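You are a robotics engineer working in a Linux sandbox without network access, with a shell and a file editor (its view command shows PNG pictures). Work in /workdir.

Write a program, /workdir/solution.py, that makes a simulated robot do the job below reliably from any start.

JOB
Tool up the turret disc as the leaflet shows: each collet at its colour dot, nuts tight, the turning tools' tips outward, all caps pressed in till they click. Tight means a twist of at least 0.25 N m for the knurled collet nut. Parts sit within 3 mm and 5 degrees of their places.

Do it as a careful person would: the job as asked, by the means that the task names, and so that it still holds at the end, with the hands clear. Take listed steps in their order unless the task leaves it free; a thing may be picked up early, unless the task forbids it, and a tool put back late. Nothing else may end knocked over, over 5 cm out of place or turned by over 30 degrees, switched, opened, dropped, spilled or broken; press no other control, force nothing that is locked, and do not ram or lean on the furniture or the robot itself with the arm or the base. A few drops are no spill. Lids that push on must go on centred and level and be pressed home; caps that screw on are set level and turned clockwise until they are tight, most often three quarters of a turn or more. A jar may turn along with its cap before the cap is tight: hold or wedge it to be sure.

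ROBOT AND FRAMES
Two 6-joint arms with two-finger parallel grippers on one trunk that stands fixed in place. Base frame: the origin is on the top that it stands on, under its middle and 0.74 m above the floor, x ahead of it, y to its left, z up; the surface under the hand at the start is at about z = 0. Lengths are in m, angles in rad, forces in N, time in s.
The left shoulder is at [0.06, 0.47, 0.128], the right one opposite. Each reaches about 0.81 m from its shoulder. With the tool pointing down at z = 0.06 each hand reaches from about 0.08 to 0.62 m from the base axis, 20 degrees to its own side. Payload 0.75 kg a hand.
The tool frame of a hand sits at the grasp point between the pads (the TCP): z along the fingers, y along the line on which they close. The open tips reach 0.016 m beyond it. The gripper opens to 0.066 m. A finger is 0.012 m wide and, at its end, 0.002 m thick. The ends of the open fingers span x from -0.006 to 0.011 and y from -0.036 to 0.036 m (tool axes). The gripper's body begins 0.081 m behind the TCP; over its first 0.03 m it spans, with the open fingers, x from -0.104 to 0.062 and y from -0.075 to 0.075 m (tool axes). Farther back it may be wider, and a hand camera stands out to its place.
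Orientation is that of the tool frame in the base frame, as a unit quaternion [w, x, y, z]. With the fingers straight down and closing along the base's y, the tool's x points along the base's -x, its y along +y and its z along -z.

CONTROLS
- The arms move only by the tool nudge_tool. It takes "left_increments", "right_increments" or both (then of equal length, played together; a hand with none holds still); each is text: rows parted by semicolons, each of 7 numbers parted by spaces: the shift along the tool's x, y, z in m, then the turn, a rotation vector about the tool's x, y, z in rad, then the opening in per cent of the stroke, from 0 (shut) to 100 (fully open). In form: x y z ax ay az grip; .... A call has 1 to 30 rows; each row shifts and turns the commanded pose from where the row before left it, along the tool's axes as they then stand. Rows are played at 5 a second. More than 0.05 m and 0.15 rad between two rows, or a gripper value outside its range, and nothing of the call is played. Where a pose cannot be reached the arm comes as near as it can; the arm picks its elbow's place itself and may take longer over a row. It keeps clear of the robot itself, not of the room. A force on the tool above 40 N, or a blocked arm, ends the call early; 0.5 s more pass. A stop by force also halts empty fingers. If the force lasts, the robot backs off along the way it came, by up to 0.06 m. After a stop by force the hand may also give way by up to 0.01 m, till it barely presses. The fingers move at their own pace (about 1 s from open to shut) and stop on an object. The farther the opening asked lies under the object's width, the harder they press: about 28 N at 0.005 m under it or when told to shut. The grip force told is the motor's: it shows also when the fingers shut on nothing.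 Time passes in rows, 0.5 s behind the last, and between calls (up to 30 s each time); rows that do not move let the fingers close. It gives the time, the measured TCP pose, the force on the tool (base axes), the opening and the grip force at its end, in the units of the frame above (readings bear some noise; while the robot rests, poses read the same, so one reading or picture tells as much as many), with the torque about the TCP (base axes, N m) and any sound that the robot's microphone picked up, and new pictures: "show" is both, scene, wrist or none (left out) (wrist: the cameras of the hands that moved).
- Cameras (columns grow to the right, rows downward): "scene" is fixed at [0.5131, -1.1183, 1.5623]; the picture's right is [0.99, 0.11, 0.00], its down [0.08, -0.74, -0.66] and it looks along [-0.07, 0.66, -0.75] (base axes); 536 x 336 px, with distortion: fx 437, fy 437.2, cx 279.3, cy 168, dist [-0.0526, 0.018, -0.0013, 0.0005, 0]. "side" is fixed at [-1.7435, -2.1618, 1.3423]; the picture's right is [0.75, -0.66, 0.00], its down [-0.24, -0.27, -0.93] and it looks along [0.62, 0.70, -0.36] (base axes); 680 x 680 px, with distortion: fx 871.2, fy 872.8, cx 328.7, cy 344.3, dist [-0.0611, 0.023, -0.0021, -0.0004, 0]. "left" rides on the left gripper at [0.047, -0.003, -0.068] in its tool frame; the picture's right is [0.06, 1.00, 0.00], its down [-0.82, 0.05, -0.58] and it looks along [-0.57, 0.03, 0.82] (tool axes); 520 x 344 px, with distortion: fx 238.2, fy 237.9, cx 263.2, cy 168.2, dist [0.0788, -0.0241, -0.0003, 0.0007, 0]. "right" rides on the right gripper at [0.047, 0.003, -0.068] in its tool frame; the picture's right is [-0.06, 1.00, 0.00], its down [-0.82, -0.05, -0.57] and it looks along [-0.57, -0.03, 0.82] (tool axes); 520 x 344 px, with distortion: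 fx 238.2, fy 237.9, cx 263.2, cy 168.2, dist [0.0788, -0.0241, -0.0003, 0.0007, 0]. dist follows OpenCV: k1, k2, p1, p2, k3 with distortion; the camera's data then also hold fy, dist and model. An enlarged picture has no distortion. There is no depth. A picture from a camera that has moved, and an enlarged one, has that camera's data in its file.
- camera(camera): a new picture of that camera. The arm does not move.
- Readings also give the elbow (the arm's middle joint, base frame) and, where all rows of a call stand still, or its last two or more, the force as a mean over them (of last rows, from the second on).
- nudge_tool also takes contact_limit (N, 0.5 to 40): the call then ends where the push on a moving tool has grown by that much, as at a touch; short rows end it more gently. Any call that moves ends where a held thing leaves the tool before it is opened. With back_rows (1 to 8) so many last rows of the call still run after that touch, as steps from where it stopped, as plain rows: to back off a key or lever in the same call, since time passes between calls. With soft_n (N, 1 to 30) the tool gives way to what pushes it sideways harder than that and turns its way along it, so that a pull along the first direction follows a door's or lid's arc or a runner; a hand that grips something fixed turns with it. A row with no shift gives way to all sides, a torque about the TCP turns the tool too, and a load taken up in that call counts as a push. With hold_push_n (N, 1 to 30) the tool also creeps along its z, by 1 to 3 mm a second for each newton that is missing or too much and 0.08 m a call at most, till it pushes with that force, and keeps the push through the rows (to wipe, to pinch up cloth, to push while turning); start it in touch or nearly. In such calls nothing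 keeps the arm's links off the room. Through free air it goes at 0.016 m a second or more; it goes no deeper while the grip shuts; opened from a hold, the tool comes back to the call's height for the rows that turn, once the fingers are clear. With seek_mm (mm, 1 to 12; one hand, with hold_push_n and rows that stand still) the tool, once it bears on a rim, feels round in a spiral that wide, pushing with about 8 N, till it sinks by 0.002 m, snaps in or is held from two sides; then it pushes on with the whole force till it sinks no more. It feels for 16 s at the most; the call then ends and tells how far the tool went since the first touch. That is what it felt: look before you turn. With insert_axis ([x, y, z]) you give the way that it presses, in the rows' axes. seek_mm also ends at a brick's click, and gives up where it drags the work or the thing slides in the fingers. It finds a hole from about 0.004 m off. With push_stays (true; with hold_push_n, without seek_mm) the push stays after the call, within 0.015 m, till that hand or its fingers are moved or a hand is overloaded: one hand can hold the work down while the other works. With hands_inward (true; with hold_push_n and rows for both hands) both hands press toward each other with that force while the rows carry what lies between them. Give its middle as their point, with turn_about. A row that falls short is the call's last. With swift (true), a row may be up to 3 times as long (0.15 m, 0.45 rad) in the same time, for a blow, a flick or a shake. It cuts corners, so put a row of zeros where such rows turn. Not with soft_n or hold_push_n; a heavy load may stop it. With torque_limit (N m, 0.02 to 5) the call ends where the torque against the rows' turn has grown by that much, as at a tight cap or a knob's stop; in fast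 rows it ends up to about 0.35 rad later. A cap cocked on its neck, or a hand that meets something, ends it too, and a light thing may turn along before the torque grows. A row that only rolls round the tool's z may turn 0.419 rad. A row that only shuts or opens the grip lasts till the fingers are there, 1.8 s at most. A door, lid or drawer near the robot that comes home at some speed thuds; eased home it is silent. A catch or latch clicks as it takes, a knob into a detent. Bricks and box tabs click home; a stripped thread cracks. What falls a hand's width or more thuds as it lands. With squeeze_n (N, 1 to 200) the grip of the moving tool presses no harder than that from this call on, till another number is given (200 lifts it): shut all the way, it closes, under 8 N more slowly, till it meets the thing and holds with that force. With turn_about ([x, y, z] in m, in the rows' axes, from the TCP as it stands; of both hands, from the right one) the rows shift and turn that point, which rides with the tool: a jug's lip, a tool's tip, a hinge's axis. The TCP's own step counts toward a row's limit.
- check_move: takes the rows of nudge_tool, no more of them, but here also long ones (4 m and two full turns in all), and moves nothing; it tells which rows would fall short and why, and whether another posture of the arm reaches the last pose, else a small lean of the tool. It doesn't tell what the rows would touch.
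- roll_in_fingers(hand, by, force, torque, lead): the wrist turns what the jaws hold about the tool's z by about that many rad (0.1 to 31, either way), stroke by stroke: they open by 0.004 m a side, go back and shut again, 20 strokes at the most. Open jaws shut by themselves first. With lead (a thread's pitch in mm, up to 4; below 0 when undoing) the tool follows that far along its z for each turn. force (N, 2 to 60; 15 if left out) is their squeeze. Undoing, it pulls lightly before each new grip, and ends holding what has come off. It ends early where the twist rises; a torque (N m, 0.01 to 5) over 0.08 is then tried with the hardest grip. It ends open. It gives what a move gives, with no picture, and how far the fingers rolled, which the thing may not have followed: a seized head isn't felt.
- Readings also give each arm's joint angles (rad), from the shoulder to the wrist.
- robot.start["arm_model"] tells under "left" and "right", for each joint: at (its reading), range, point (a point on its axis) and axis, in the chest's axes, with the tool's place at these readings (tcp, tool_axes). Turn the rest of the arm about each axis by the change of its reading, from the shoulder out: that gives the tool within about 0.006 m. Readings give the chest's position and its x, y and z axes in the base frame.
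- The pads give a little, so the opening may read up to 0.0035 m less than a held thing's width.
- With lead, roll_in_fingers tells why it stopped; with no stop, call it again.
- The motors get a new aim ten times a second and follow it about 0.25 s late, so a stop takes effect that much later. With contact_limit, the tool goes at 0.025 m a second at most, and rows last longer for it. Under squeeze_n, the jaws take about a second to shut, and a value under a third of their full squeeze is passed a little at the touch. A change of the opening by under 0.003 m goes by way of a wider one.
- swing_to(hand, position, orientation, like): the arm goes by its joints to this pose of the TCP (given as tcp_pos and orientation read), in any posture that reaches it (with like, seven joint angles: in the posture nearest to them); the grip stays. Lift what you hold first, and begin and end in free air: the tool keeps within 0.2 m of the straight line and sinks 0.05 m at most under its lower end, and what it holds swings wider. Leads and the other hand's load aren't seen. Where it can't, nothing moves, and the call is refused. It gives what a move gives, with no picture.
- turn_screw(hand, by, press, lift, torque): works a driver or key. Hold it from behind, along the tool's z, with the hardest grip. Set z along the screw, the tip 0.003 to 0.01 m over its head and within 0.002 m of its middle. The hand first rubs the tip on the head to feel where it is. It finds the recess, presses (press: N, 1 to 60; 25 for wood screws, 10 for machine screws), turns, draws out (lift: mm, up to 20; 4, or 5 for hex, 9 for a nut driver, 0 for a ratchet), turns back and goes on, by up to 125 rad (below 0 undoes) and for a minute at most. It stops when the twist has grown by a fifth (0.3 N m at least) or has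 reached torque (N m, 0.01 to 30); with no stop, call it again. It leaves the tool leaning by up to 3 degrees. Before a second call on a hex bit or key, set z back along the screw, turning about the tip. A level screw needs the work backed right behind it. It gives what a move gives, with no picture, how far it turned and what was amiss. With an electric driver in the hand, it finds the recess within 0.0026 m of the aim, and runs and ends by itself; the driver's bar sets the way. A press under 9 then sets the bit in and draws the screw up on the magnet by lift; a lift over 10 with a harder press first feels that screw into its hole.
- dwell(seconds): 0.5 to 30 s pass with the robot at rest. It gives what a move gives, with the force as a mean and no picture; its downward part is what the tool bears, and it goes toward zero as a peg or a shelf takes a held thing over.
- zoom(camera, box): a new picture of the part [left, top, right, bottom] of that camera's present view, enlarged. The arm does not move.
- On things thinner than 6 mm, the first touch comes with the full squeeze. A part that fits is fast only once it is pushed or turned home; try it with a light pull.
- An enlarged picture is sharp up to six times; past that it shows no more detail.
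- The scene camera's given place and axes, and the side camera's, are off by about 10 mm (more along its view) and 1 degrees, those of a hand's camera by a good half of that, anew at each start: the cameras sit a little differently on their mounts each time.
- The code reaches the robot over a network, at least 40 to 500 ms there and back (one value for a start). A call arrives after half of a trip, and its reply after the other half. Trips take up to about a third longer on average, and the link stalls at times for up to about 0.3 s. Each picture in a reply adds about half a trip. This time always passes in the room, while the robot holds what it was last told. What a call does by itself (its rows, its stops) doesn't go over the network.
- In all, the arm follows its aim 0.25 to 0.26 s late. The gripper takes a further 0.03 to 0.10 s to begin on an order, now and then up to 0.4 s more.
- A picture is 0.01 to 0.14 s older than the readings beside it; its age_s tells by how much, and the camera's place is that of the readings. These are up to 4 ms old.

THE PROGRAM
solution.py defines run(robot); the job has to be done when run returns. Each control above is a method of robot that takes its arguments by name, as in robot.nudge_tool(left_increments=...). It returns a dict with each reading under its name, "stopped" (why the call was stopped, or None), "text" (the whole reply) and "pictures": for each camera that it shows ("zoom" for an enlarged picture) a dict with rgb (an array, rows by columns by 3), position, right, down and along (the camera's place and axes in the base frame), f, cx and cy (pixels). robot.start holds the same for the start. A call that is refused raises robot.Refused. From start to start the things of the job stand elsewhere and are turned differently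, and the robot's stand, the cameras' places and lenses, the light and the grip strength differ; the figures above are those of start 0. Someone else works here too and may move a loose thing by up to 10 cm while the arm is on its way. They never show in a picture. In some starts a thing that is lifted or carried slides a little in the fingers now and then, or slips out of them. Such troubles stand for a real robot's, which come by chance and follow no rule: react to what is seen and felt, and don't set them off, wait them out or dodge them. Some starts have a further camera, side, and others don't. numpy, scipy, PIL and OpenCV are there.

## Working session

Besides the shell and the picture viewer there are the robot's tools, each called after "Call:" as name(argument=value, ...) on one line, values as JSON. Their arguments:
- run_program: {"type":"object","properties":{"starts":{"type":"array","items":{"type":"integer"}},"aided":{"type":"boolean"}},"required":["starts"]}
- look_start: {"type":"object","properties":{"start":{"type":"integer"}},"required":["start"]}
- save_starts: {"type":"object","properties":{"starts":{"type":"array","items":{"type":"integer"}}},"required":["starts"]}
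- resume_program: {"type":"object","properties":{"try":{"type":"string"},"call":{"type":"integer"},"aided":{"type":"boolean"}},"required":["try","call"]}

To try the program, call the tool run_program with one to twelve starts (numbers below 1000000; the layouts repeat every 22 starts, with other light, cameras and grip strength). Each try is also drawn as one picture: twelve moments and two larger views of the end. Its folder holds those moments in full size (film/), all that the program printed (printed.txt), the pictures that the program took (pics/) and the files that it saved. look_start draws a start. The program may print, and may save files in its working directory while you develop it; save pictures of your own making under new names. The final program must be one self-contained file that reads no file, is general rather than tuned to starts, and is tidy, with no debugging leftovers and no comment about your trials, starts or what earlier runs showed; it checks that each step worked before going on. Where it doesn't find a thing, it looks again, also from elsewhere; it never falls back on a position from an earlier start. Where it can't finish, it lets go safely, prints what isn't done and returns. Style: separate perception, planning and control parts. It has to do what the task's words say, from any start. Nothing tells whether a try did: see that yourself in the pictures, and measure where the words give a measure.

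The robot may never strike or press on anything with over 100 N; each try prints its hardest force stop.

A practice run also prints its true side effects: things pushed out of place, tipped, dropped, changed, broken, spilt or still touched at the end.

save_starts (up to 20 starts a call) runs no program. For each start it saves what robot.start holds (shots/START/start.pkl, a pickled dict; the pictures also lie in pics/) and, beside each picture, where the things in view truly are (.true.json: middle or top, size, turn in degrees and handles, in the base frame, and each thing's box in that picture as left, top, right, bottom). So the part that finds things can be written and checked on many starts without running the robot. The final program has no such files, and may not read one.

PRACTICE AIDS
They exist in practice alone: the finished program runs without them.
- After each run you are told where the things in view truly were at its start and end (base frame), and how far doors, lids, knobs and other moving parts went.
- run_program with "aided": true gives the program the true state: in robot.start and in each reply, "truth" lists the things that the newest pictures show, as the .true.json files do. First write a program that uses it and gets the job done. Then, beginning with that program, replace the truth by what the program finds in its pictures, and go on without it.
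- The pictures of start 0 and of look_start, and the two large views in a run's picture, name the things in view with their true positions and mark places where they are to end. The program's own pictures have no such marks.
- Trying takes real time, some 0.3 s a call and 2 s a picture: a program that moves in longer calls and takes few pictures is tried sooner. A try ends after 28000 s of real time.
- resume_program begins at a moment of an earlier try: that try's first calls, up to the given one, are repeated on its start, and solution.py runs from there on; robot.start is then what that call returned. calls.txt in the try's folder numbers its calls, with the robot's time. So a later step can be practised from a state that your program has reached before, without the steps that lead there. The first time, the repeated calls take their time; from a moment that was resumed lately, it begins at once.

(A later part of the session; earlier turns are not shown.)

```bash
cd /workdir && cat src/n_routes.py src/o_strokes.py src/t_job.py
```

```text
# =============================================================================
# Planning: how a part gets to its place
# =============================================================================

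class Route(NamedTuple):
    """The next leg of a part's way: to its "seat", to the "table" or there "anyhow", or through the "air" to the taker."""
    cost: float
    way: str = ""
    start: Hold = NO_HOLD
    end: Hold = NO_HOLD
    taker: Hold = NO_HOLD


NO_ROUTE = Route(np.inf)
HOVER = 24    # how many millimetres above its seat's mouth a part is held while the seat is looked at
RUN_UP = 0.032   # a straight way of this length takes up the joints' play


@lru_cache(maxsize=None)
def meeting_places():
    """Poses, above everything on the disc, at which a part may change hands."""
    turns = [turn(UP, yaw * DEG) @ turn(Y_AXIS, tilt * DEG) @ turn(UP, spin * DEG)
             for yaw in range(0, 360, 30) for tilt in range(0, 181, 30) for spin in range(0, 360, 30)]
    return np.array([shift(x, y, 0.22) @ turned for x in (0.24, 0.34) for y in (-0.06, 0.06) for turned in turns])


def free_spots(world, bodies, chains, count=14):
    """Roomy places on the table that the arms reach easily, and what each costs."""
    inside = cv2.erode(world.on_table.astype(np.uint8), np.ones((25, 25)))[::4, ::4] > 0
    spots = world.grid[::4, ::4][inside & (world.grid[::4, ::4, 0] > 0.09)]
    room = np.min([shape.distance_to(apply(inverse(frame), spots + UP * height))
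                   for shape, frame in bodies for height in (0.01, 0.04)], axis=0)
    costs = 2 * ramp(room, 0.11, 0.045)
    for chain in chains:
        costs += ramp(np.abs(np.linalg.norm((spots - chain.shoulder)[:, :2], axis=1) - 0.4), 0.05, 0.25)
    chosen = []
    for i in np.argsort(costs):
        if len(chosen) < count and room[i] > 0.045 and all(np.linalg.norm(spots[i] - spots[k]) > 0.055 for k in chosen):
            chosen.append(i)
    return spots[chosen], costs[chosen]


class Router:
    """Finds the best way for one part to its seat: in one grasp if that is easy, else by a change of grasp."""

    EASY = 5.0
    CHANGE = 3.0

    def __init__(self, world, chains, step, thing, leeway=False):
        self.world, self.chains, self.step, self.thing, self.leeway = world, chains, step, thing, leeway
        self.kind, self.target = step.kind, world.all_of(DISC)[0].frame @ step.place
        self.bodies = world.bodies(thing)
        self.obstacles = Obstacles(self.bodies, setbacks=world.setbacks)

    def options(self, chain, grasps, frames, **details):
        places = [self.kind.twins(frame) for frame in frames]
        return Options(chain, self.obstacles, self.kind, grasps, places, leeway=self.leeway, **details)

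    def at_seat(self, chain, grasps, short=0.0):
        entry, over = self.step.entry * MM, self.step.over * MM
        return self.options(chain, grasps, [shift(z=short) @ self.target], rise=entry + over + HOVER * MM - short,
                            lean=1.2, blind=2, floor=self.target[2, 3] + entry * (not over))

    @cached_property
    def seats(self):
        return {chain: self.at_seat(chain, grasps_of(self.kind)) for chain in self.chains}

    @cached_property
    def picks(self):
        floor = self.world.ground(self.thing.middle)
        return [self.options(chain, grasps_of(self.kind), [self.thing.frame], rise=0.04, floor=floor) for chain in self.chains]

    def direct(self, sources):
        """The best route in one grasp. A part that is already held may be left to sink the last of its way."""
        routes = []
        for source in sources:
            seats = [(0, self.seats[source.chain])] if not isinstance(source, InHand) else [
                (extra, self.at_seat(source.chain, source.grasps, short * MM))
                for extra, short in ((0, 3), (3, max(5, 0.4 * self.step.entry)))]
            for extra, seat in seats:
                cost, holds = best_grasp([source, seat])
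                routes.append(Route(cost + extra, "seat", *holds))
        return cheapest(routes)

    def indirect(self, sources, best):
        """The best route with a change of grasp, or the given one if that is no worse."""
        upright, *other_rests = self.kind.rests
        searches = [lambda source: self.by_air(source)]
        if self.kind.stands:
            searches.insert(0, lambda source: self.by_table(source, upright))
        searches += [lambda source, rest=rest: self.by_table(source, rest) for rest in other_rests]
        for count, search in enumerate(searches):
            if best.cost > self.EASY + 4 * count:
                best = cheapest([best] + [search(source) for source in sources])
        return best

    def on_table(self, stage, rest, frames):
        """The options to put down, or take up, the part in a resting pose with a grasp that suits the stage."""
        tools = self.kind.twins(rest) @ np.array([grasp.frame for grasp in stage.grasps])[:, None]
        grasps = shortlist(stage, (lowest_point(tools) > 1.2 * MM).any(axis=1))
        return grasps and self.options(stage.chain, grasps, frames, rise=0.03)

    def by_table(self, source, rest, onward=True):
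        """Put the part down; with onward, so that an arm can take it from there straight to its seat."""
        routes = [NO_ROUTE]
        rolls = abs(rest[2, 2]) < 0.9 and not self.kind.symmetry
        for seat in self.seats.values() if onward else [source]:
            if np.isinf(seat.bound).all() or np.isinf(source.bound).all():
                continue
            spots, costs = free_spots(self.world, self.bodies, {source.chain, seat.chain})
            headings = self.kind.headings(rest, 30 * DEG)
            frames = [shift(*spot) @ turn(UP, angle) @ rest for spot in spots for angle in headings]
            sides = [self.on_table(stage, rest, frames) for stage in ((source, seat) if onward else (source,))]
            if frames and all(sides):
                cost, (end, *_) = best_place(sides, np.repeat(costs, len(headings)))
                if cost < np.inf:
                    routes.append(Route(cost + self.CHANGE + 3 * rolls, "table", self.start_for(source, end), end))
        return cheapest(routes)

    @staticmethod
    def start_for(source, hold):
        return source.best(next(i for i, grasp in enumerate(source.grasps) if grasp.frame is hold.grasp.frame))

    def by_air(self, source):
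        """Hand the part to the other arm, in a grasp with which that one can seat it."""
        seat = next(options for chain, options in self.seats.items() if chain is not source.chain)
        gives, takes = self.sample(source), self.sample(seat)
        if not len(gives) or not len(takes):
            return NO_ROUTE
        spins = self.kind.twins(np.eye(4), 4)
        give_tools = np.array([source.grasps[i].frame for i in gives])
        take_tools = spins[:, None] @ np.array([seat.grasps[i].frame for i in takes])
        give_costs, take_costs = ((stage.own + stage.bound[:, 0])[some] for stage, some in ((source, gives), (seat, takes)))
        pairs = self.nearness(give_tools, take_tools)
        for _ in range(400):
            spin, a, b = np.unravel_index((pairs + give_costs[:, None] + take_costs).argmin(), pairs.shape)
            if np.isinf(pairs[spin, a, b] + give_costs[a] + take_costs[b]):
                break
            start, end = source.best(gives[a]), seat.best(takes[b])
            exact = source.own[gives[a]] + start.cost, seat.own[takes[b]] + end.cost
            if exact != (give_costs[a], take_costs[b]):
                give_costs[a], take_costs[b] = exact
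                continue
            route = self.meeting(start, end._replace(grasp=end.grasp._replace(frame=take_tools[spin, b])))
            if route.cost < np.inf:
                return route._replace(cost=route.cost + sum(exact) + pairs[spin, a, b] + self.CHANGE + 1)
            alike = [[stage.grasps[i].family == hold.grasp.family for i in some]
                     for stage, some, hold in ((source, gives, start), (seat, takes, end))]
            pairs[spin][np.ix_(*alike)] += 0.4
            pairs[spin, a, b] = np.inf
        return NO_ROUTE

    @staticmethod
    def sample(stage, most=900):
        """The numbers of some grasps that may work at a stage, drawn more densely from the better ones."""
        bounds = stage.own + stage.bound[:, 0]
        order = np.argsort(bounds)[:np.isfinite(bounds).sum()]
        return order[np.unique((np.linspace(0, 1, most, endpoint=False) ** 2 * len(order)).astype(int))] if len(order) > most else order

    @staticmethod
    def nearness(gives, takes):
        """A rough cost for how near two hands on one part come to each other."""
        pads = [(tools @ (PAD_X, 0, TIP_Z - 5 * MM, 1))[..., 2].astype(np.float32) for tools in (gives, takes)]
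        apart = np.abs(pads[0][:, None] - pads[1][:, None])
        facing, crossed = (gives[:, :3, axis].astype(np.float32) @ takes[..., :3, axis].swapaxes(1, 2).astype(np.float32)
                           for axis in (2, 1))
        costs = 2 * ramp(facing, -0.5, 0.1) + 2 * ramp(apart, 0.028, 0.012) * (0.3 + 0.7 * crossed ** 2)
        return np.where((facing > 0.2) | ((apart < 0.013) & (np.abs(crossed) > 0.5)), np.inf, costs)

    def meeting(self, giver, taker):
        """The route by which one hold's hand passes the part to the other's, if they leave each other room."""
        room = ROOMY
        for mover, stayer in ((giver, taker), (taker, giver)):
            still = Obstacles([(hand_shape(round(stayer.grasp.width)), stayer.grasp.frame)], table=False)
            room = min(room, still.clearance_along(hand_at(mover.grasp.width + 12), way_in(mover.grasp.frame)))
        if room < 4 * MM:
            return NO_ROUTE
        frames = meeting_places() @ shift(*-self.kind.shape.middle)
        sides = [Options(hold.chain, self.obstacles, self.kind, [hold.grasp._replace(cost=0.0)], frames[:, None], lean=0.1)
                 for hold in (giver, taker)]
        wrists = [(frames @ hold.grasp.frame @ (0, 0, -hold.chain.hand, 1))[:, 1] for hold in (giver, taker)]
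        apart = (wrists[0] - wrists[1]) * np.sign(giver.chain.shoulder[1])
        cost, holds = best_place(sides, np.where(apart > 0.2, ramp(apart, 0.3, 0.2), np.inf))
        if cost == np.inf:
            return NO_ROUTE
        end, taking = (hold._replace(opening=min(66, hold.grasp.width + 12)) for hold in holds)
        return Route(cost + ramp(room, 10 * MM, 4 * MM), "air", giver, end, taking)

    def aside(self, sources):
        """Put the part down in a roomier place, upright if that can be done."""
        routes = [self.by_table(source, rest, onward=False) for rest in self.kind.free_rests for source in sources]
        return cheapest(routes)

    def anyhow(self, source):
        """Bring a held part as near to the table as the hand can, whichever way up that leaves it."""
        tool = POINTING_DOWN
        frame = tool @ inverse(source.grasps[0].frame)
        lowest = min(apply(frame, self.kind.shape.corners)[:, 2].min(), lowest_point(tool) - 3 * MM)
        route = self.by_table(source, shift(z=-lowest) @ frame, onward=False)
        return route._replace(way=route.way and "anyhow")

    def onward(self, source):
        """The best next leg for a part that is held."""
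        route = self.indirect([source], self.direct([source]))
        route = route if route.cost < np.inf else self.aside([source])
        return route if route.cost < np.inf else self.anyhow(source)


def choose_part(world, chains, step, things):
    """Which of some loose parts is best brought to a step's seat, and by which route."""
    for leeway in (False, True):
        routers = [Router(world, chains, step, thing, leeway) for thing in things]
        route, chosen = min(((router.direct(router.picks), router) for router in routers), key=lambda pair: pair[0].cost)
        for router in routers:
            better = router.indirect(router.picks, route)
            if better is not route:
                route, chosen = better, router
        if route.cost == np.inf:
            route, chosen = min(((router.aside(router.picks), router) for router in routers), key=lambda pair: pair[0].cost)
        if route.cost < np.inf:
            break
    return chosen.thing, route
# =============================================================================
# Planning: turning a nut
# =============================================================================

STROKE_STEP = 15 * DEG


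def plan_stroke(chains, obstacles, frame):
    """The best chain, and its run of tool poses clockwise round a seated nut; (None, None) if no hand gets at it."""
    best = (np.inf, None, None)
    for pitch, chain in itertools.product(sorted(range(-35, 36, 5), key=abs), chains):
        if 0.08 * abs(pitch) > best[0]:
            break
        grasp = pitched(17 * MM, 0, pitch * DEG, 7 * MM) @ shift(2 * MM)
        tools = np.array([frame @ turn(UP, -k * STROKE_STEP) @ grasp for k in range(24)])
        costs = np.maximum(chain.strain(tools), chain.strain(tools @ shift(z=-BACK_OFF * 0.7)))
        for k in np.flatnonzero(np.isfinite(costs)):
            room = obstacles.clearance_along(hand_at(NUT_OPENING), way_in(tools[k]))
            costs[k] += 1.5 * ramp(room, 8 * MM, 2 * MM) if room > 2 * MM else np.inf
        joints = chain.joints_for(tools)
        for first, count in itertools.product(range(24), range(3, 16)):
            run = np.arange(first, first + count) % 24
            cost = 0.08 * abs(pitch) + costs[run].max() + 12 / (count - 1)
            if cost < best[0] and np.abs(np.diff(joints[run], axis=0)).max() < 0.45:
                best = (cost, chain, tools[run])
    return best[1:]


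def stroke_from(tool, tools):
    """Waypoints, a quarter turn apart at most, from where the tool is on a run of poses to its end."""
    here = np.argmin([abs(wrap(heading(other) - heading(tool))) for other in tools])
    return list(tools[np.linspace(here, len(tools) - 1, (len(tools) - here) // 7 + 2)[1:].round().astype(int)])
# =============================================================================
# The job
# =============================================================================

class Job:
    ATTEMPTS = 16

    def __init__(self, crew):
        self.crew, self.world = crew, crew.world
        self.chains = [arm.chain for arm in crew.arms]
        self.scout, self.handler = Scout(crew), Handler(crew)
        self.to_do = list(STEPS)
        self.holds = []   # what the hands are trying just now

    @staticmethod
    def source(arm):
        return InHand(arm.chain, arm.held.kind, arm.grasp._replace(frame=inverse(arm.grip)))

    def loose(self, kind):
        return [thing for thing in self.world.all_of(kind) if not thing.fitted]

    def fetch(self, step):
        """Pick up the part that can best be brought to the step's seat."""
        if not self.loose(step.kind):
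            self.scout.hunt([step.kind] * (len(self.world.all_of(step.kind)) + 1), 4)
        if not self.loose(step.kind):
            raise GiveUp(f"no {step.kind.name} was found")
        thing, route = choose_part(self.world, self.chains, step, self.loose(step.kind))
        if route.cost == np.inf:
            raise Trouble(f"no hand can get at the {step.kind.name}", thing.middle)
        self.holds = [route.start]
        self.handler.pick(thing, route.start)

    def carry_on(self, fitter, arm):
        """Take the held part one leg further."""
        thing = arm.held
        route = Router(self.world, self.chains, fitter.step, thing).onward(self.source(arm))
        self.holds = [hold for hold in (route.end, route.taker) if hold.chain]
        if route.way == "seat":
            fitter.insert(route.end)
        elif route.way == "air":
            self.handler.hand_over(route.end, route.taker)
        elif route.way:
            self.handler.set_down(route.end)
            if route.way == "anyhow" or not arm.sure:
                self.scout.look_again(thing.middle)
        else:
            raise Trouble(f"there is no way on for the {thing.kind.name}")

    def advance(self, step):
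        """Do the next piece of a step's work; returns whether the step is done."""
        fitter = Fitter(self.crew, self.scout, self.handler, step)
        thing, arm = fitter.fitted(step.kind), next((arm for arm in self.crew.arms if arm.held), None)
        self.holds = []
        if thing and step.kind is NUT:
            fitter.tighten(thing)
        elif arm:
            self.carry_on(fitter, arm)
        elif not thing and not (step.kind in self.scout.missing(PARTS) and fitter.search_seat()):
            self.fetch(step)
        return thing is not None

    def recover(self, trouble):
        """Draw the hands clear, and look again where things may have changed."""
        self.world.setbacks += [hold.tool for hold in self.holds]
        self.holds = []
        for arm in sorted(self.crew.arms, key=lambda arm: arm.held is not None):
            self.handler.draw_clear(arm)
        if trouble.spot is not None:
            self.scout.look_again(trouble.spot)

    def persist(self, what, attempt):
        """Repeat an attempt, recovering from what goes wrong, until it says that it is done."""
        self.world.setbacks, pending = [], None
        for _ in range(self.ATTEMPTS):
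            try:
                if pending:
                    self.recover(pending)
                pending = None
                if attempt():
                    return
            except Trouble as trouble:
                print(f"{what}: {trouble}")
                pending = trouble
        raise GiveUp(f"too much went wrong with {what}")

    def work(self):
        self.persist("the survey", self.scout.survey)
        while self.to_do:
            self.persist(self.to_do[0], lambda: self.advance(self.to_do[0]))
            del self.to_do[0]

    def withdraw(self):
        """Put down whatever is held, and take the hands clear."""
        for arm in sorted(self.crew.arms, key=lambda arm: arm.held is None):
            self.handler.draw_clear(arm)
            if arm.held:
                router, source = Router(self.world, self.chains, self.to_do[0], arm.held), self.source(arm)
                route = cheapest([router.aside([source]), router.anyhow(source)])
                if route.cost == np.inf:
                    raise Trouble(f"there is no safe place for the {arm.held.kind.name}")
                self.handler.set_down(route.end)
            self.crew.park(arm)
        return True


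def run(robot):
    job = Job(Crew(robot))
    try:
        job.work()
    except (GiveUp, ArithmeticError, LookupError, ValueError) as reason:
        print(f"Stopped: {reason}")
    try:
        job.persist("clearing the hands", job.withdraw)
    except GiveUp as reason:
        print(f"Stopped: {reason}")
    print("Not done: " + "; ".join(map(str, job.to_do)) if job.to_do else "The disc is tooled up.")
```

```bash
cd /workdir && cat src/q_scout.py src/r_handling.py
```

```text
# =============================================================================
# Control: looking about
# =============================================================================

class Scout:
    """Takes the hands' cameras round the table and keeps the world up to date."""

    def __init__(self, crew):
        self.crew, self.world = crew, crew.world
        self.eyes = []       # where the present search has looked from
        self.overview = []   # the wide views that the survey starts from

    def tour(self, arm, places, stops, *apart_from):
        """Bring an arm to one good viewpoint after another; yields its lookout at each."""
        lookout = Lookout(arm.lens, places, self.world.bodies(*apart_from), self.eyes)
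        for _ in range(stops):
            tool = lookout.next(arm.tool)
            if tool is None:
                return
            self.crew.go(arm, tool)
            if arm.opening < arm.STROKE:
                arm.set_opening(arm.STROKE)
            yield lookout

    def share(self, spots):
        """For each empty hand, the spots that lie nearer to it than to another."""
        arms = [arm for arm in self.crew.arms if not arm.held]
        nearest = np.argmin([np.linalg.norm(spots - arm.chain.shoulder, axis=1) for arm in arms], axis=0)
        return [(arm, nearest == i) for i, arm in enumerate(arms) if (nearest == i).any()]

    def sweep(self, stops, near=None, within=None):
        """Wide views that cover the table as far as the arms reach, or a part of it."""
        spots = self.world.grid[::8, ::8][self.world.on_table[::8, ::8]]
        spots = spots[np.linalg.norm(spots - near * (1, 1, 0), axis=1) < within] if near is not None else spots
        spots = spots + UP * (self.world.ground(spots) + 0.02)[:, None]
        views = []
        for arm, mine in self.share(spots):
            mine &= np.linalg.norm(spots - arm.chain.shoulder, axis=1) < 0.7
            if mine.any():
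                for lookout in self.tour(arm, spots[mine, None], stops):
                    views.append(arm.view())
                    if lookout.wanted.max() < 0.15:
                        break
        return views

    def close_ups(self, spots, radius=0.045, *apart_from):
        """Enlarged views of each spot, from two sides at least."""
        spots, views = np.array(spots), []
        for arm, mine in self.share(spots):
            places = np.array([ring_round(spot, radius) for spot in spots[mine]])
            counts = np.zeros(len(places))
            for lookout in self.tour(arm, places, 2 + len(places), *apart_from):
                due = (lookout.seen > 0.2 * lookout.seen.max()) & (counts < 2)
                while due.any():
                    views.append(arm.zoom(places[np.argmax(due * lookout.seen)], 3.5))
                    shown = views[-1].shows(views[-1].pixels(places.reshape(-1, 3))).reshape(len(places), -1).all(axis=1)
                    shown[np.argmax(due * lookout.seen)] = True
                    counts += shown & due
                    due &= ~shown
                lookout.wanted = (counts < 2) / (1 + 0.5 * counts)
        return views

    def calibrate(self):
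        """Sweep the table, and learn the arms' errors from the disc; returns the views."""
        survey = Survey(self.world, [arm.chain for arm in self.crew.arms])
        for arm in self.crew.arms:
            arm.move([shift(z=VANTAGE_HEIGHT - arm.tool[2, 3]) @ arm.tool], straight=True)
        views = self.sweep(12)
        for arm in self.crew.arms:
            survey.learn_camera([view for view in views if view.chain is arm.chain])
        survey.find_disc(views)
        for arm in self.crew.arms if survey.disc else ():
            arm.lens.relocate()
            views += [arm.view() for _ in self.tour(arm, [ring_round(survey.disc.frame[:3, 3] + UP * 0.02, 0.06)], 6)]
        if not survey.find_disc(views):
            self.eyes += [view.frame[:3, 3] for view in views]
            raise Trouble("the disc was not seen by both hands")
        survey.refine(views)
        self.world.find_table(views)
        self.find_fixtures([LEAFLET], views)
        close = []
        for arm in self.crew.arms:
            for tool in working_poses(arm.lens, survey.disc.frame, Obstacles(self.world.bodies())):
                self.crew.go(arm, tool)
                close.append(arm.view())
            survey.refine(close)
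        survey.refine(close + views)
        return views

    def survey(self):
        """Find everything that the job needs, and what stands in its way."""
        self.overview = self.overview or self.calibrate()
        self.take_stock(self.overview)
        self.hunt(PARTS, 1)
        self.overview = []
        return True

    def missing(self, kinds):
        return list((Counter(kinds) - Counter(thing.kind for thing in self.world.things)).elements())

    def hunt(self, kinds, rounds):
        """Search the whole table, from new viewpoints each round, while one of these things is lacking."""
        for _ in range(rounds):
            if self.missing(kinds):
                self.take_stock(self.sweep(14))

    def look_again(self, spot):
        """Forget the loose things round a spot, and find them anew."""
        held = [arm.held for arm in self.crew.arms]
        stale = [thing for thing in self.world.things if thing.kind in (*PARTS, PLATE, RACK) and not thing.fitted
                 and thing not in held and np.linalg.norm((thing.middle - spot)[:2]) < 0.11 + thing.shape.radius]
        stale += [thing for thing in self.world.things if self.world.rack_round(thing.frame) in stale and thing not in held]
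        views = self.sweep(6, spot, 0.22)
        self.world.things = [thing for thing in self.world.things if thing not in stale]
        self.take_stock(views, spot, 0.35)

    def find_fixtures(self, kinds, views):
        for kind in self.missing(kinds):
            if not Search(self.world, views).find([kind])[0]:
                views += self.sweep(8)
                Search(self.world, views).find([kind])
        self.crew.lowest = TRAVEL_HEIGHT

    def take_stock(self, views, near=None, within=None):
        """Find whatever the world lacks, starting from these wide views."""
        self.find_fixtures([LEAFLET, PLATE, RACK], views)
        for rack in self.world.all_of(RACK):
            if self.missing(RACKED) and (near is None or np.linalg.norm(rack.middle - near) < within):
                close = self.close_ups(apply(rack.frame, [(0, y, 0.015) for y in (-0.07, 0, 0.07)]), 0.055)
                Search(self.world, close).find_racked(self.missing(RACKED), rack)
                views += close
        if self.missing(PARTS):
            views += self.find(self.missing(PARTS), views, near, within)
        self.eyes = self.eyes + [view.frame[:3, 3] for view in views] if self.missing(PARTS) else []

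    def find(self, kinds, views, near=None, within=None):
        """Search wide views for things, and enter those that close-ups bear out; returns the close-ups."""
        sighted, doubtful = Search(self.world, views).find(kinds, near, within)
        spots = [thing.middle for thing in sighted]
        for _, kind, frame in doubtful:
            spot = apply(frame, kind.shape.middle)
            if len(spots) < len(kinds) + 1 and all(np.linalg.norm(spot - other) > 0.03 for other in spots):
                spots.append(spot)
        close = self.close_ups(spots, 0.045, *sighted) if spots else []
        self.world.things = [thing for thing in self.world.things if thing not in sighted]
        if close:
            Search(self.world, close).find(kinds, near, within)
        return close
# =============================================================================
# Control: taking, passing on and letting go
# =============================================================================

class Handler:
    PRESENT, HELD = 0.33, 0.33

    def __init__(self, crew):
        self.crew, self.world = crew, crew.world

    def pick(self, thing, hold):
        """Take a thing from where it rests and lift it clear, unless it turns out to need another grasp."""
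        arm = self.crew.arm_for(hold)
        thing.frame, arm.opening = hold.frame, hold.opening
        self.crew.go(arm, hold.tool @ shift(z=-BACK_OFF))
        self.confirm(arm, thing)
        if thing.shape.moved(hold.frame, thing.frame) > 7 * MM:
            return
        obstacles = Obstacles(self.world.bodies(thing))
        rise = next((z for z in (0.04, 0.06) if obstacles.clearance(thing.shape, shift(z=z) @ thing.frame) > 4 * MM), 0.08)
        self.grab(arm, thing, hold.grasp)
        self.take_up(arm, thing, hold.grasp)
        if not arm.glide(shift(z=rise) @ arm.tool, UP, step=0.014, give=0.03):
            raise Trouble(f"the {thing.kind.name} does not come up")

    def confirm(self, arm, thing):
        view = arm.zoom(apply(thing.frame, thing.shape.middle + 1.3 * (thing.shape.corners - thing.shape.middle)), 4)
        score, frame = sight_resting(self.world, view, thing)
        if score < self.PRESENT:
            raise Trouble(f"the {thing.kind.name} is not where it was seen", thing.middle)
        thing.frame = frame

    def grab(self, arm, thing, grasp):
        """Bring the open fingers round a thing and shut them."""
        self.reach(arm, thing, thing.frame @ grasp.frame)
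        self.shut(arm, thing, grasp.width)

    @staticmethod
    def reach(arm, thing, tool):
        arm.move([tool @ shift(z=-0.026)], straight=True, speed=0.1)
        if not arm.glide(tool @ shift(z=-MM), tool[:3, 2], PAD[:3, 3], step=6 * MM, give=7 * MM):
            raise Trouble(f"something keeps the {arm.side} hand from the {thing.kind.name}", thing.middle)

    @staticmethod
    def shut(arm, thing, width):
        arm.set_opening(0)
        if not -4 < arm.gap - width < 2:
            raise Trouble(f"the fingers shut to {arm.gap:.0f} mm on the {thing.kind.name}", thing.middle)

    @staticmethod
    def take_up(arm, thing, grasp):
        arm.held, arm.grasp = thing, grasp._replace(held=True)
        arm.grip = between_fingers(inverse(arm.tool) @ thing.frame, grasp)

    def check_grip(self, arm):
        """Look how the held part sits in the fingers; in doubt, against a second background too."""
        thing, known, start = arm.held, between_fingers(arm.grip, arm.grasp), arm.tool
        views = [arm.zoom(apply(thing.frame, thing.shape.corners), 4)]
        score, grip = sight_held(views, thing.shape, known)
        if score < self.HELD or thing.shape.moved(known, grip) > 4 * MM:
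            self.crew.travel(arm, shift(*unit(arm.chain.shoulder - start[:3, 3]) * (0.035, 0.035, 0) + 0.025 * UP) @ start)
            views.append(arm.zoom(apply(thing.frame, thing.shape.corners), 2.5))
            score, grip = sight_held(views, thing.shape, known)
            self.crew.travel(arm, start)
        arm.grip, arm.sure = grip if score > 0.8 * self.HELD else known, score > self.HELD
        thing.frame = arm.tool @ arm.grip

    @staticmethod
    def let_go(arm, opening, back_off=True):
        """Open the fingers and draw the hand back."""
        arm.held = None
        arm.set_opening(opening)
        if back_off:
            tool = arm.tool
            arm.glide(tool @ shift(z=-0.03), -tool[:3, 2], step=0.016, give=0.02)
            arm.move([tool @ shift(z=-BACK_OFF)], straight=True, speed=0.12)

    def draw_clear(self, arm):
        """Take a hand that is among the things, or at the other hand, out the way it came."""
        other = self.crew.other(arm)
        bodies = self.world.bodies(arm.held) + ([] if arm.held else [(hand_shape(round(other.gap)), other.tool)])
        cramped = Obstacles(bodies).clearance_along(arm.moving_bodies(), [arm.tool]) < 0.015
        if arm.held and cramped:
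            arm.glide(shift(z=0.04) @ arm.tool, UP, give=0.03)
        elif not arm.held and (cramped or arm.opening == 0):
            self.let_go(arm, arm.opening or min(arm.STROKE, arm.gap + 12), cramped)

    def set_down(self, hold):
        """Put the held part on the table."""
        arm = self.crew.arm_for(hold)
        self.crew.go(arm, raised(arm.chain, shift(z=0.02) @ hold.frame @ inverse(arm.grip), RUN_UP))
        self.check_grip(arm)
        tool, thing = hold.frame @ inverse(arm.grip), arm.held
        arm.move([shift(z=0.02) @ tool], straight=True, speed=0.07)
        if arm.glide(shift(z=4 * MM) @ tool, -UP, step=6 * MM):
            arm.glide(shift(z=-(4 if arm.sure else 12) * MM) @ tool, -UP, step=4 * MM, give=4 * MM, guided=True)
        arm.relax()
        if arm.sure and arm.tool[2, 3] > tool[2, 3] + 8 * MM:
            raise Trouble(f"something lies where the {thing.kind.name} was to be put down", thing.middle)
        thing.frame = shift(*(thing.frame - hold.frame)[:2, 3]) @ hold.frame
        self.let_go(arm, hold.opening)

    def hand_over(self, giving, taking):
        """Pass the held part to the other hand."""
        giver, taker = self.crew.arm_for(giving), self.crew.arm_for(taking)
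        thing = giver.held
        self.crew.go(giver, giving.tool)
        self.check_grip(giver)
        taker.opening = taking.opening
        self.crew.travel(taker, thing.frame @ taking.grasp.frame @ shift(z=-BACK_OFF))
        view = taker.zoom(apply(thing.frame, thing.shape.corners), 4)
        thing.frame = sight_offered(view, thing, giver.moving_bodies()[0][0], giver.tool).frame
        self.grab(taker, thing, taking.grasp)
        self.take_up(taker, thing, taking.grasp)
        self.let_go(giver, giving.opening)
        self.crew.park(giver)
```

```bash
cd /workdir && cat src/s_fitter.py src/p_arm.py
```

```text
# =============================================================================
# Control: seating the parts
# =============================================================================

class Fitter:
    """Does one step's work at the disc."""

    # Where each attempt aims, in millimetres off the seat as it is seen: along the fingers' width, and their stroke.
    PROBES = [(0.3, 0), (0.3, 0), (-1, 0), (1.5, 0), (0.3, 0), (0.3, 1.3), (0.3, -1.3), (-2.3, 0), (2.6, 0)]
    GENTLE = 8
    CAP_PUSH = 28
    FLUSH = 4
    TIGHT = 0.33
    SEEN, LIKELY, SURE = 0.3, 0.27, 0.38

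    def __init__(self, crew, scout, handler, step):
        self.crew, self.world, self.scout, self.handler, self.step = crew, crew.world, scout, handler, step
        self.disc = self.world.all_of(DISC)[0]
        self.place = self.disc.frame @ step.place
        self.mouth = -np.inf if step.over else self.place[2, 3] + step.entry * MM   # the part is hidden below this

    def fitted(self, kind):
        """The thing of a kind that is already fitted at this step's station, or None."""
        return next((thing for thing in self.world.all_of(kind)
                     if thing.fitted and np.linalg.norm((thing.frame - self.place)[:2, 3]) < 0.01), None)

    def sight_seat(self, arm):
        """The small motion from where the seat is held to be to where this hand sees it."""
        error = sight_fixed(self.world, arm.view(), self.disc, self.disc.frame, 8 * MM).frame @ inverse(self.disc.frame)
        if self.step.seat is not DISC:
            seat = self.fitted(self.step.seat)
            view = arm.zoom(apply(seat.frame, seat.shape.corners[seat.shape.corners[:, 2] > 0.02]), 4)
            fit = sight_fixed(self.world, view, seat, error @ seat.frame, 3 * MM)
            if fit.support > self.SEEN:
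                error = fit.frame @ inverse(seat.frame)
        return error

    def above(self, arm, target, height):
        """The tool's pose with the held part that many millimetres over the target."""
        return shift(z=height * MM) @ target @ inverse(arm.grip)

    def insert(self, hold):
        """Put the held part in its seat, unless it has moved so in the fingers that its way must be planned anew."""
        arm, step = self.crew.arm_for(hold), self.step
        thing, planned, hover = arm.held, arm.grip, step.entry + step.over + HOVER
        self.place = shift(z=(self.place - hold.frame)[2, 3]) @ hold.frame
        self.crew.go(arm, raised(arm.chain, self.above(arm, self.place, hover), RUN_UP))
        snaps = self.crew.link.snaps
        for probe in self.PROBES:
            self.handler.check_grip(arm)
            if thing.shape.moved(planned, arm.grip) > 7 * MM:
                return
            arm.move([self.above(arm, self.place, hover)], straight=True, speed=0.07)
            if self.lower(arm, probe) or self.crew.link.snaps > snaps:
                break
            arm.relax()
            arm.glide(self.above(arm, self.place, hover - 14), UP, step=0.014, give=0.03)
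            arm.move([raised(arm.chain, self.above(arm, self.place, hover), RUN_UP)], straight=True, speed=0.1)
        else:
            raise Trouble(f"the {thing.kind.name} does not go in")
        if step.kind in CAPS:
            self.press(arm, snaps)
        arm.relax()
        reached = (thing.frame - self.place)[2, 3] / MM
        thing.frame = self.place
        self.handler.let_go(arm, hold.opening)
        if step.kind in CAPS:
            self.snap_in(arm, thing, snaps)
        elif self.inspect(arm, thing, step.proud, reached) > step.proud + self.FLUSH:
            raise Trouble(f"the {thing.kind.name} has not gone all the way in")
        thing.frame, thing.fitted = self.place, True

    def lower(self, arm, probe):
        """Let the held part down into its seat, aiming off by the probe; whether it went in."""
        step, foot, across = self.step, arm.grip[:3, 3], arm.tool[:3, 1]
        target = shift(*(probe[0] * np.cross(across, UP) + probe[1] * across) * MM) @ self.sight_seat(arm) @ self.place
        if step.over and not arm.glide(self.above(arm, target, step.entry + 14), -UP, foot, 7 * MM):
            return False
        arm.glide(self.above(arm, target, step.entry + 2), -UP, foot, 4 * MM)
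        return np.linalg.norm((arm.held.frame - target)[:2, 3]) < 1.8 * MM and self.sink(arm, target)

    def sink(self, arm, target):
        """Go down till the held part is home, resists, or is pushed aside; whether it is well inside its seat."""
        step, limit = self.step, np.clip(arm.force[2], 0, 8) + self.GENTLE
        for count in range(16):
            offset = (arm.held.frame - target)[:3, 3] / MM
            height, astray = offset[2], np.linalg.norm(offset[:2]) > 3
            if height < step.proud + 1 or astray or arm.force[2] > limit or arm.held_back(-UP, 6 * MM):
                break
            stride = min(4 if height > step.entry - 4 else 8, height - step.proud + 1)
            if not arm.nudge(-np.r_[offset[:2] * (count == 0), stride] * MM):
                return False
        inside = step.entry - 2.5 if step.kind in CAPS else max(step.proud + 2.5, (0.6 if arm.sure else 0.3) * step.entry)
        return not astray and height < inside

    def press(self, arm, snaps):
        """Push straight down, harder and harder, until there is a click."""
        for _ in range(9):
            if self.crew.link.snaps > snaps or arm.force[2] > self.CAP_PUSH or not arm.nudge(-UP * 5 * MM):
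                break

    def snap_in(self, arm, thing, snaps):
        """Press on a cap with shut fingers until it has clicked."""
        for _ in range(3):
            if self.crew.link.snaps > snaps:
                return
            start, axes = arm.tool, arm.tool[:3, :3]
            self.inspect(arm, thing, self.step.proud, self.step.entry)
            self.crew.go(arm, start)
            tips = finger_shape(0).corners @ axes.T
            lowest = tips[tips[:, 2] < tips[:, 2].min() + 2 * MM].mean(axis=0)
            tool = pose(apply(thing.frame, (0, 0, thing.shape.bounds[1, 2])) - lowest, axes)
            arm.set_opening(0)
            arm.move([shift(z=0.02) @ tool], straight=True, speed=0.1)
            arm.glide(tool, -UP, step=5 * MM)
            self.press(arm, snaps)
            arm.glide(shift(z=0.03) @ tool, UP, step=0.016, give=0.02)
            arm.opening = arm.STROKE
            arm.move([tool @ shift(z=-BACK_OFF)], straight=True, speed=0.1)
        if self.crew.link.snaps == snaps:
            raise Trouble(f"the {thing.kind.name} does not click in")

    def inspect(self, arm, thing, expected, highest):
        """Look that the part stands on its seat's axis; returns how many millimetres it is above its place."""
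        guesses = [shift(z=height * MM) @ self.place for height in (expected, *np.arange(0, highest + 3, 4))]
        view = arm.zoom(np.vstack([apply(frame, thing.shape.corners * (1.3, 1.3, 1)) for frame in guesses]), 4)
        score, frame = sight_seated(self.world, [view], thing, guesses, self.mouth)
        if score < self.SURE or abs(self.height_of(frame) - expected) > self.FLUSH:
            score, frame = max((score, frame), self.look_round(thing, guesses), key=lambda seen: seen[0])
        if score < self.LIKELY:
            thing.fitted = False
            raise Trouble(f"the {thing.kind.name} is not in its seat", thing.middle)
        thing.frame = frame
        return self.height_of(frame)

    def look_round(self, thing, guesses):
        views = self.scout.close_ups([apply(self.place, thing.shape.middle)], 0.045, thing)
        return sight_seated(self.world, views, thing, guesses, self.mouth)

    def search_seat(self):
        """Look whether a part that was lost sight of has got into this seat; returns whether it is home there."""
        step, thing = self.step, Thing(self.step.kind, self.place)
        score, thing.frame = self.look_round(thing, [shift(z=z * MM) @ self.place for z in np.arange(step.proud, step.entry, 4)])
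        if score > self.SURE:
            self.world.things.append(thing)
            if step.kind not in CAPS and self.height_of(thing.frame) < step.proud + self.FLUSH:
                thing.frame, thing.fitted = self.place, True
        return thing.fitted

    def height_of(self, frame):
        middle = self.step.kind.shape.middle
        return (apply(frame, middle) - apply(self.place, middle))[2] / MM

    def tighten(self, nut):
        """Screw a nut down, stroke by stroke, until it is tight."""
        chain, tools = plan_stroke([arm.chain for arm in self.crew.arms], Obstacles(self.world.bodies(nut)), self.place)
        if chain is None:
            raise Trouble("no hand gets at the nut")
        arm = next(arm for arm in self.crew.arms if arm.chain is chain)
        self.crew.go(arm, tools[0] @ shift(z=-BACK_OFF))
        height = np.clip(self.inspect(arm, nut, self.step.proud, self.step.proud), 0, self.step.proud)
        arm.opening = NUT_OPENING
        self.crew.go(arm, shift(z=height * MM) @ tools[0] @ shift(z=-BACK_OFF))
        self.handler.reach(arm, nut, shift(z=height * MM) @ tools[0])
        turns, friction = (len(tools) - 1) * STROKE_STEP / (2 * math.pi), [0.1]
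        for _ in range(math.ceil(5.5 / turns)):
            self.handler.shut(arm, nut, NUT.bands[0].width)
            height = max(0.0, height - NUT_LEAD * turns)
            stroke = stroke_from(arm.tool, shift(z=(height - 2) * MM) @ tools)
            resists = arm.move(stroke, straight=True, near=True, torque_limit=0.3)["stopped"]
            friction += [] if resists else [arm.torque[2]]
            arm.set_opening(NUT_OPENING)
            arm.move(stroke_from(arm.tool, shift(z=height * MM) @ tools[::-1]), straight=True)
            if resists and self.wrench(arm, nut, np.median(friction)):
                break
        else:
            raise Trouble("the nut does not come tight")
        arm.relax()
        self.handler.let_go(arm, NUT_OPENING)
        if self.inspect(arm, nut, 0, self.step.proud) > self.FLUSH:
            raise Trouble("the nut binds before it is down")
        nut.frame = self.place

    def wrench(self, arm, nut, friction):
        """Twist the nut on by small steps; whether it holds against the twist that makes it tight."""
        self.handler.shut(arm, nut, NUT.bands[0].width)
        axis, most = shift(*apply(arm.tool, PAD[:3, 3])), 0.0
        for _ in range(12):
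            arm.steer(axis @ turn(UP, -0.04) @ inverse(axis))
            most = max(most, arm.torque[2] - friction)
            if most > self.TIGHT + 0.07:
                break
        return most > self.TIGHT
# =============================================================================
# Control: one arm
# =============================================================================

class Trouble(Exception):
    """A step did not go as it should; spot is where things may no longer be as they were seen."""

    def __init__(self, message, spot=None):
        super().__init__(message)
        self.spot = spot


class GiveUp(Exception):
    """The job cannot be finished."""


def rows_through(poses):
    """Steps along the tool's own axes that lead through the poses, none of them too long for a row."""
    steps = []
    for a, b in zip(poses, poses[1:]):
        whole = untwist(inverse(a) @ b)
        count = math.ceil(max(np.linalg.norm(whole[:3]) / 0.048, np.linalg.norm(whole[3:]) / 0.145, 1))
        steps += [untwist(inverse(blend(a, b, k / count)) @ blend(a, b, (k + 1) / count)) for k in range(count)]
    return steps


class Link:
    """The robot, and its latest reply."""

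    def __init__(self, robot):
        self.robot = robot
        self.reply = robot.start
        self.snaps = 0

    def call(self, control, **arguments):
        try:
            reply = getattr(self.robot, control)(**arguments)
        except self.robot.Refused as refusal:
            raise Trouble(f"{control} was refused: {refusal}") from refusal
        self.reply = {**self.reply, **reply}
        self.snaps += "snap" in str(reply.get("heard"))
        return reply


class Arm:
    STROKE = 66.0
    TOUCH = 4.5   # a force that tells a touch from the joints' friction

    def __init__(self, link, side):
        self.link, self.side = link, side
        self.chain = Chain(link.reply, side)
        self.command = self.joints   # the joint angles that the motors aim at, less the arm's sag
        self.opening = self.STROKE
        self.lens = HandView(link.reply["pictures"][side], self.chain, link.reply)
        self.held = None    # the thing in the fingers
        self.grasp = None   # how it was meant to be held
        self.grip = None    # its pose in the tool's frame
        self.sure = False   # whether that pose was plainly seen

    @property
    def reading(self):
        return self.chain.read_tool(self.link.reply)

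    @property
    def joints(self):
        return self.chain.joints_for(self.reading)

    @property
    def tool(self):
        """Where the tool truly is."""
        return self.chain.true_tool(self.reading)

    @property
    def idle_command(self):
        """The command, as far as the joints' play accounts for it."""
        play = self.chain.play(self.joints)
        return self.joints + np.clip(self.command - self.joints, -play, play)

    @property
    def push(self):
        """How much farther than that the command lies beyond the tool."""
        return (self.chain.links(self.command)[2] - self.chain.links(self.idle_command)[2])[:3, 3]

    @property
    def gap(self):
        return self.link.reply[self.side + "_finger_gap"] / MM

    @property
    def force(self):
        return np.array(self.link.reply[self.side + "_wrist_force"])

    @property
    def torque(self):
        return np.array(self.link.reply[self.side + "_wrist_torque"])

    def moving_bodies(self):
        hand = (hand_shape(round(self.gap)), np.eye(4))
        return [hand, (self.held.shape, self.grip)] if self.held else [hand]

    def send(self, steps, **options):
        """Play steps of the tool, each along its own axes; returns the last reply."""
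        opening = min(100.0, 100 * self.opening / self.STROKE)
        rows = [" ".join(f"{value:.6f}" for value in (*step, opening)) for step in steps]
        for first in range(0, len(rows), 30):
            last = first + 30 >= len(rows)
            arguments = {**options, "show": options.get("show", "none") if last else "none"}
            reply = self.link.call("nudge_tool", **{self.side + "_increments": ";".join(rows[first:first + 30])}, **arguments)
            if reply["stopped"]:
                self.command = self.joints
                break
        if self.held:
            self.held.frame = self.tool @ self.grip
            if self.gap < self.grasp.width - 6 or "left the tool" in (reply["stopped"] or ""):
                thing, self.held = self.held, None
                thing.frame = shift(z=-thing.frame[2, 3]) @ thing.frame
                raise Trouble(f"the {thing.kind.name} slipped from the {self.side} hand", thing.middle)
        return reply

    def rest(self, rows=1, **options):
        return self.send([np.zeros(6)] * rows, **options)

    def set_opening(self, opening, **options):
        self.opening = opening
        return self.rest(**options)

    def move(self, waypoints, straight=False, speed=0.2, near=False, **options):
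        """Go through true tool poses, by straight lines or by the joints, allowing for the joints' play.

        What the arm falls short by is put down to its sag, unless it is near things that it may touch.
        """
        chain = self.chain
        before, lead, steps = self.joints, self.idle_command - self.joints, []
        for waypoint in waypoints:
            goal = chain.joints_for(chain.reading_for(waypoint))
            swing, play = np.abs(goal - before), chain.play(goal)
            way = np.sign(goal - before) * (swing > 0.12 * play)
            lead = np.where(way != 0, way * np.clip(np.maximum(way * lead, 0.4 * swing), 0.3 * play, play), lead)
            steps += self.steps_between(self.command, before + lead, goal + lead, straight, speed)
            if waypoint is not waypoints[-1]:
                steps.append(np.zeros(6))
            before, self.command = goal, goal + lead
        reply = self.send(steps, **options)
        if not near and not reply["stopped"]:
            self.command = np.where(swing > 0.05, self.joints + lead, self.idle_command)
        return reply

    def steps_between(self, command, a, b, straight, speed):
        """Rows that take the command, which is now near the joint angles a, from there to b."""
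        start, end = self.chain.links(a)[2], self.chain.links(b)[2]
        turning = max(0.55 * np.abs(b - a).max(), np.linalg.norm(rotvec(start[:3, :3].T @ end[:3, :3])))
        caution = 1 + ramp(self.chain.stretch(np.array([start, end])).max(), 0.93, 0.96)
        count = max(1, math.ceil(caution * max(turning / 0.089, np.linalg.norm((end - start)[:3, 3]) / speed * 5)))
        times = np.linspace(0, 1, count + 1)[1:]
        shares = times - 0.6 * np.sin(2 * math.pi * times) / (2 * math.pi)
        poses = [blend(start, end, share) if straight else self.chain.links(a + (b - a) * share)[2] for share in shares]
        return rows_through([self.chain.links(command)[2]] + poses)

    def steer(self, motion):
        """Move the command by a motion given in the base frame; returns whether nothing stopped the arm."""
        command = self.chain.links(self.command)[2]
        self.command = self.chain.joints_for(motion @ command)
        return not self.send(rows_through([command, motion @ command]))["stopped"]

    def nudge(self, offset):
        return self.steer(shift(*offset))

    def held_back(self, way, give):
        """Whether something keeps the tool from following its command along a way, by more than give."""
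        return self.push @ way > give + (0 if self.force @ way < -self.TOUCH else 0.01)

    def relax(self):
        """Take off whatever push the arm exerts."""
        if np.linalg.norm(self.push) > 1.5 * MM:
            self.nudge(-self.push)

    def glide(self, target, way, point=(0, 0, 0), step=0.012, give=5 * MM, guided=False):
        """Go along a line till a point that rides with the tool is level with its place in the target pose.

        Each step also mends the point's error across the line, unless the tool is left to whatever guides it.
        Returns False, with the push taken off, where something holds the tool back by more than give.
        """
        error = apply(target, point) - apply(self.tool, point)
        for _ in range(math.ceil(error @ way / step) + 8):
            short = error @ way
            if short < 0.5 * MM:
                break
            free = self.nudge((error - way * short) * (not guided) + way * min(step, short + 0.5 * MM))
            error = apply(target, point) - apply(self.tool, point)
            if not free or self.held_back(way, give):
                self.relax()
                break
        return error @ way < 2.5 * MM

    def view(self):
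        reply = self.link.call("camera", camera=self.side)
        return HandView(reply["pictures"][self.side], self.chain, self.link.reply)

    def zoom(self, points, most=6.0):
        """An enlarged view that holds the points."""
        pixels = self.lens.project(apply(inverse(self.tool @ self.chain.true_mount()), points))
        reply = self.link.call("zoom", camera=self.side, box=self.lens.box_round(pixels, most))
        return HandView(reply["pictures"]["zoom"], self.chain, self.link.reply)


class Crew:
    """Both arms, moving among the things of the world and keeping out of each other's way."""

    def __init__(self, robot):
        self.link = Link(robot)
        self.arms = [Arm(self.link, side) for side in ("left", "right")]
        self.world = World([arm.chain for arm in self.arms])
        self.lowest = VANTAGE_HEIGHT - 0.035   # travel stays this high till the table's things are known

    def other(self, arm):
        return self.arms[1 - self.arms.index(arm)]

    def arm_for(self, hold):
        return next(arm for arm in self.arms if arm.chain is hold.chain)

    def travel(self, arm, goal):
        """Move an arm to a pose, round the things and the other hand."""
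        other = self.other(arm)
        bodies = self.world.bodies(arm.held) + [(hand_shape(round(other.gap)), other.tool)]
        path = plan_path(arm.chain, Obstacles(bodies), arm.moving_bodies(), arm.tool, goal, self.lowest)
        if path is None:
            raise Trouble(f"the {arm.side} arm has no clear way")
        reply = arm.move(path)
        if reply["stopped"]:
            raise Trouble(f"the {arm.side} arm was stopped on its way: {reply['stopped']}", arm.tool[:3, 3])

    def park(self, arm):
        if np.linalg.norm(arm.tool[:3, 3] - vantage(arm.chain, 0.2)[:3, 3]) > 0.03:
            self.travel(arm, vantage(arm.chain, 0.2))

    def go(self, arm, goal):
        """Move an arm to a pose, with the other one out of the way."""
        other = self.other(arm)
        if (other.tool[1, 3] - goal[1, 3]) * np.sign(other.chain.shoulder[1]) < 0.4 or abs(other.tool[1, 3]) < 0.3:
            self.park(other)
        self.travel(arm, goal)
```

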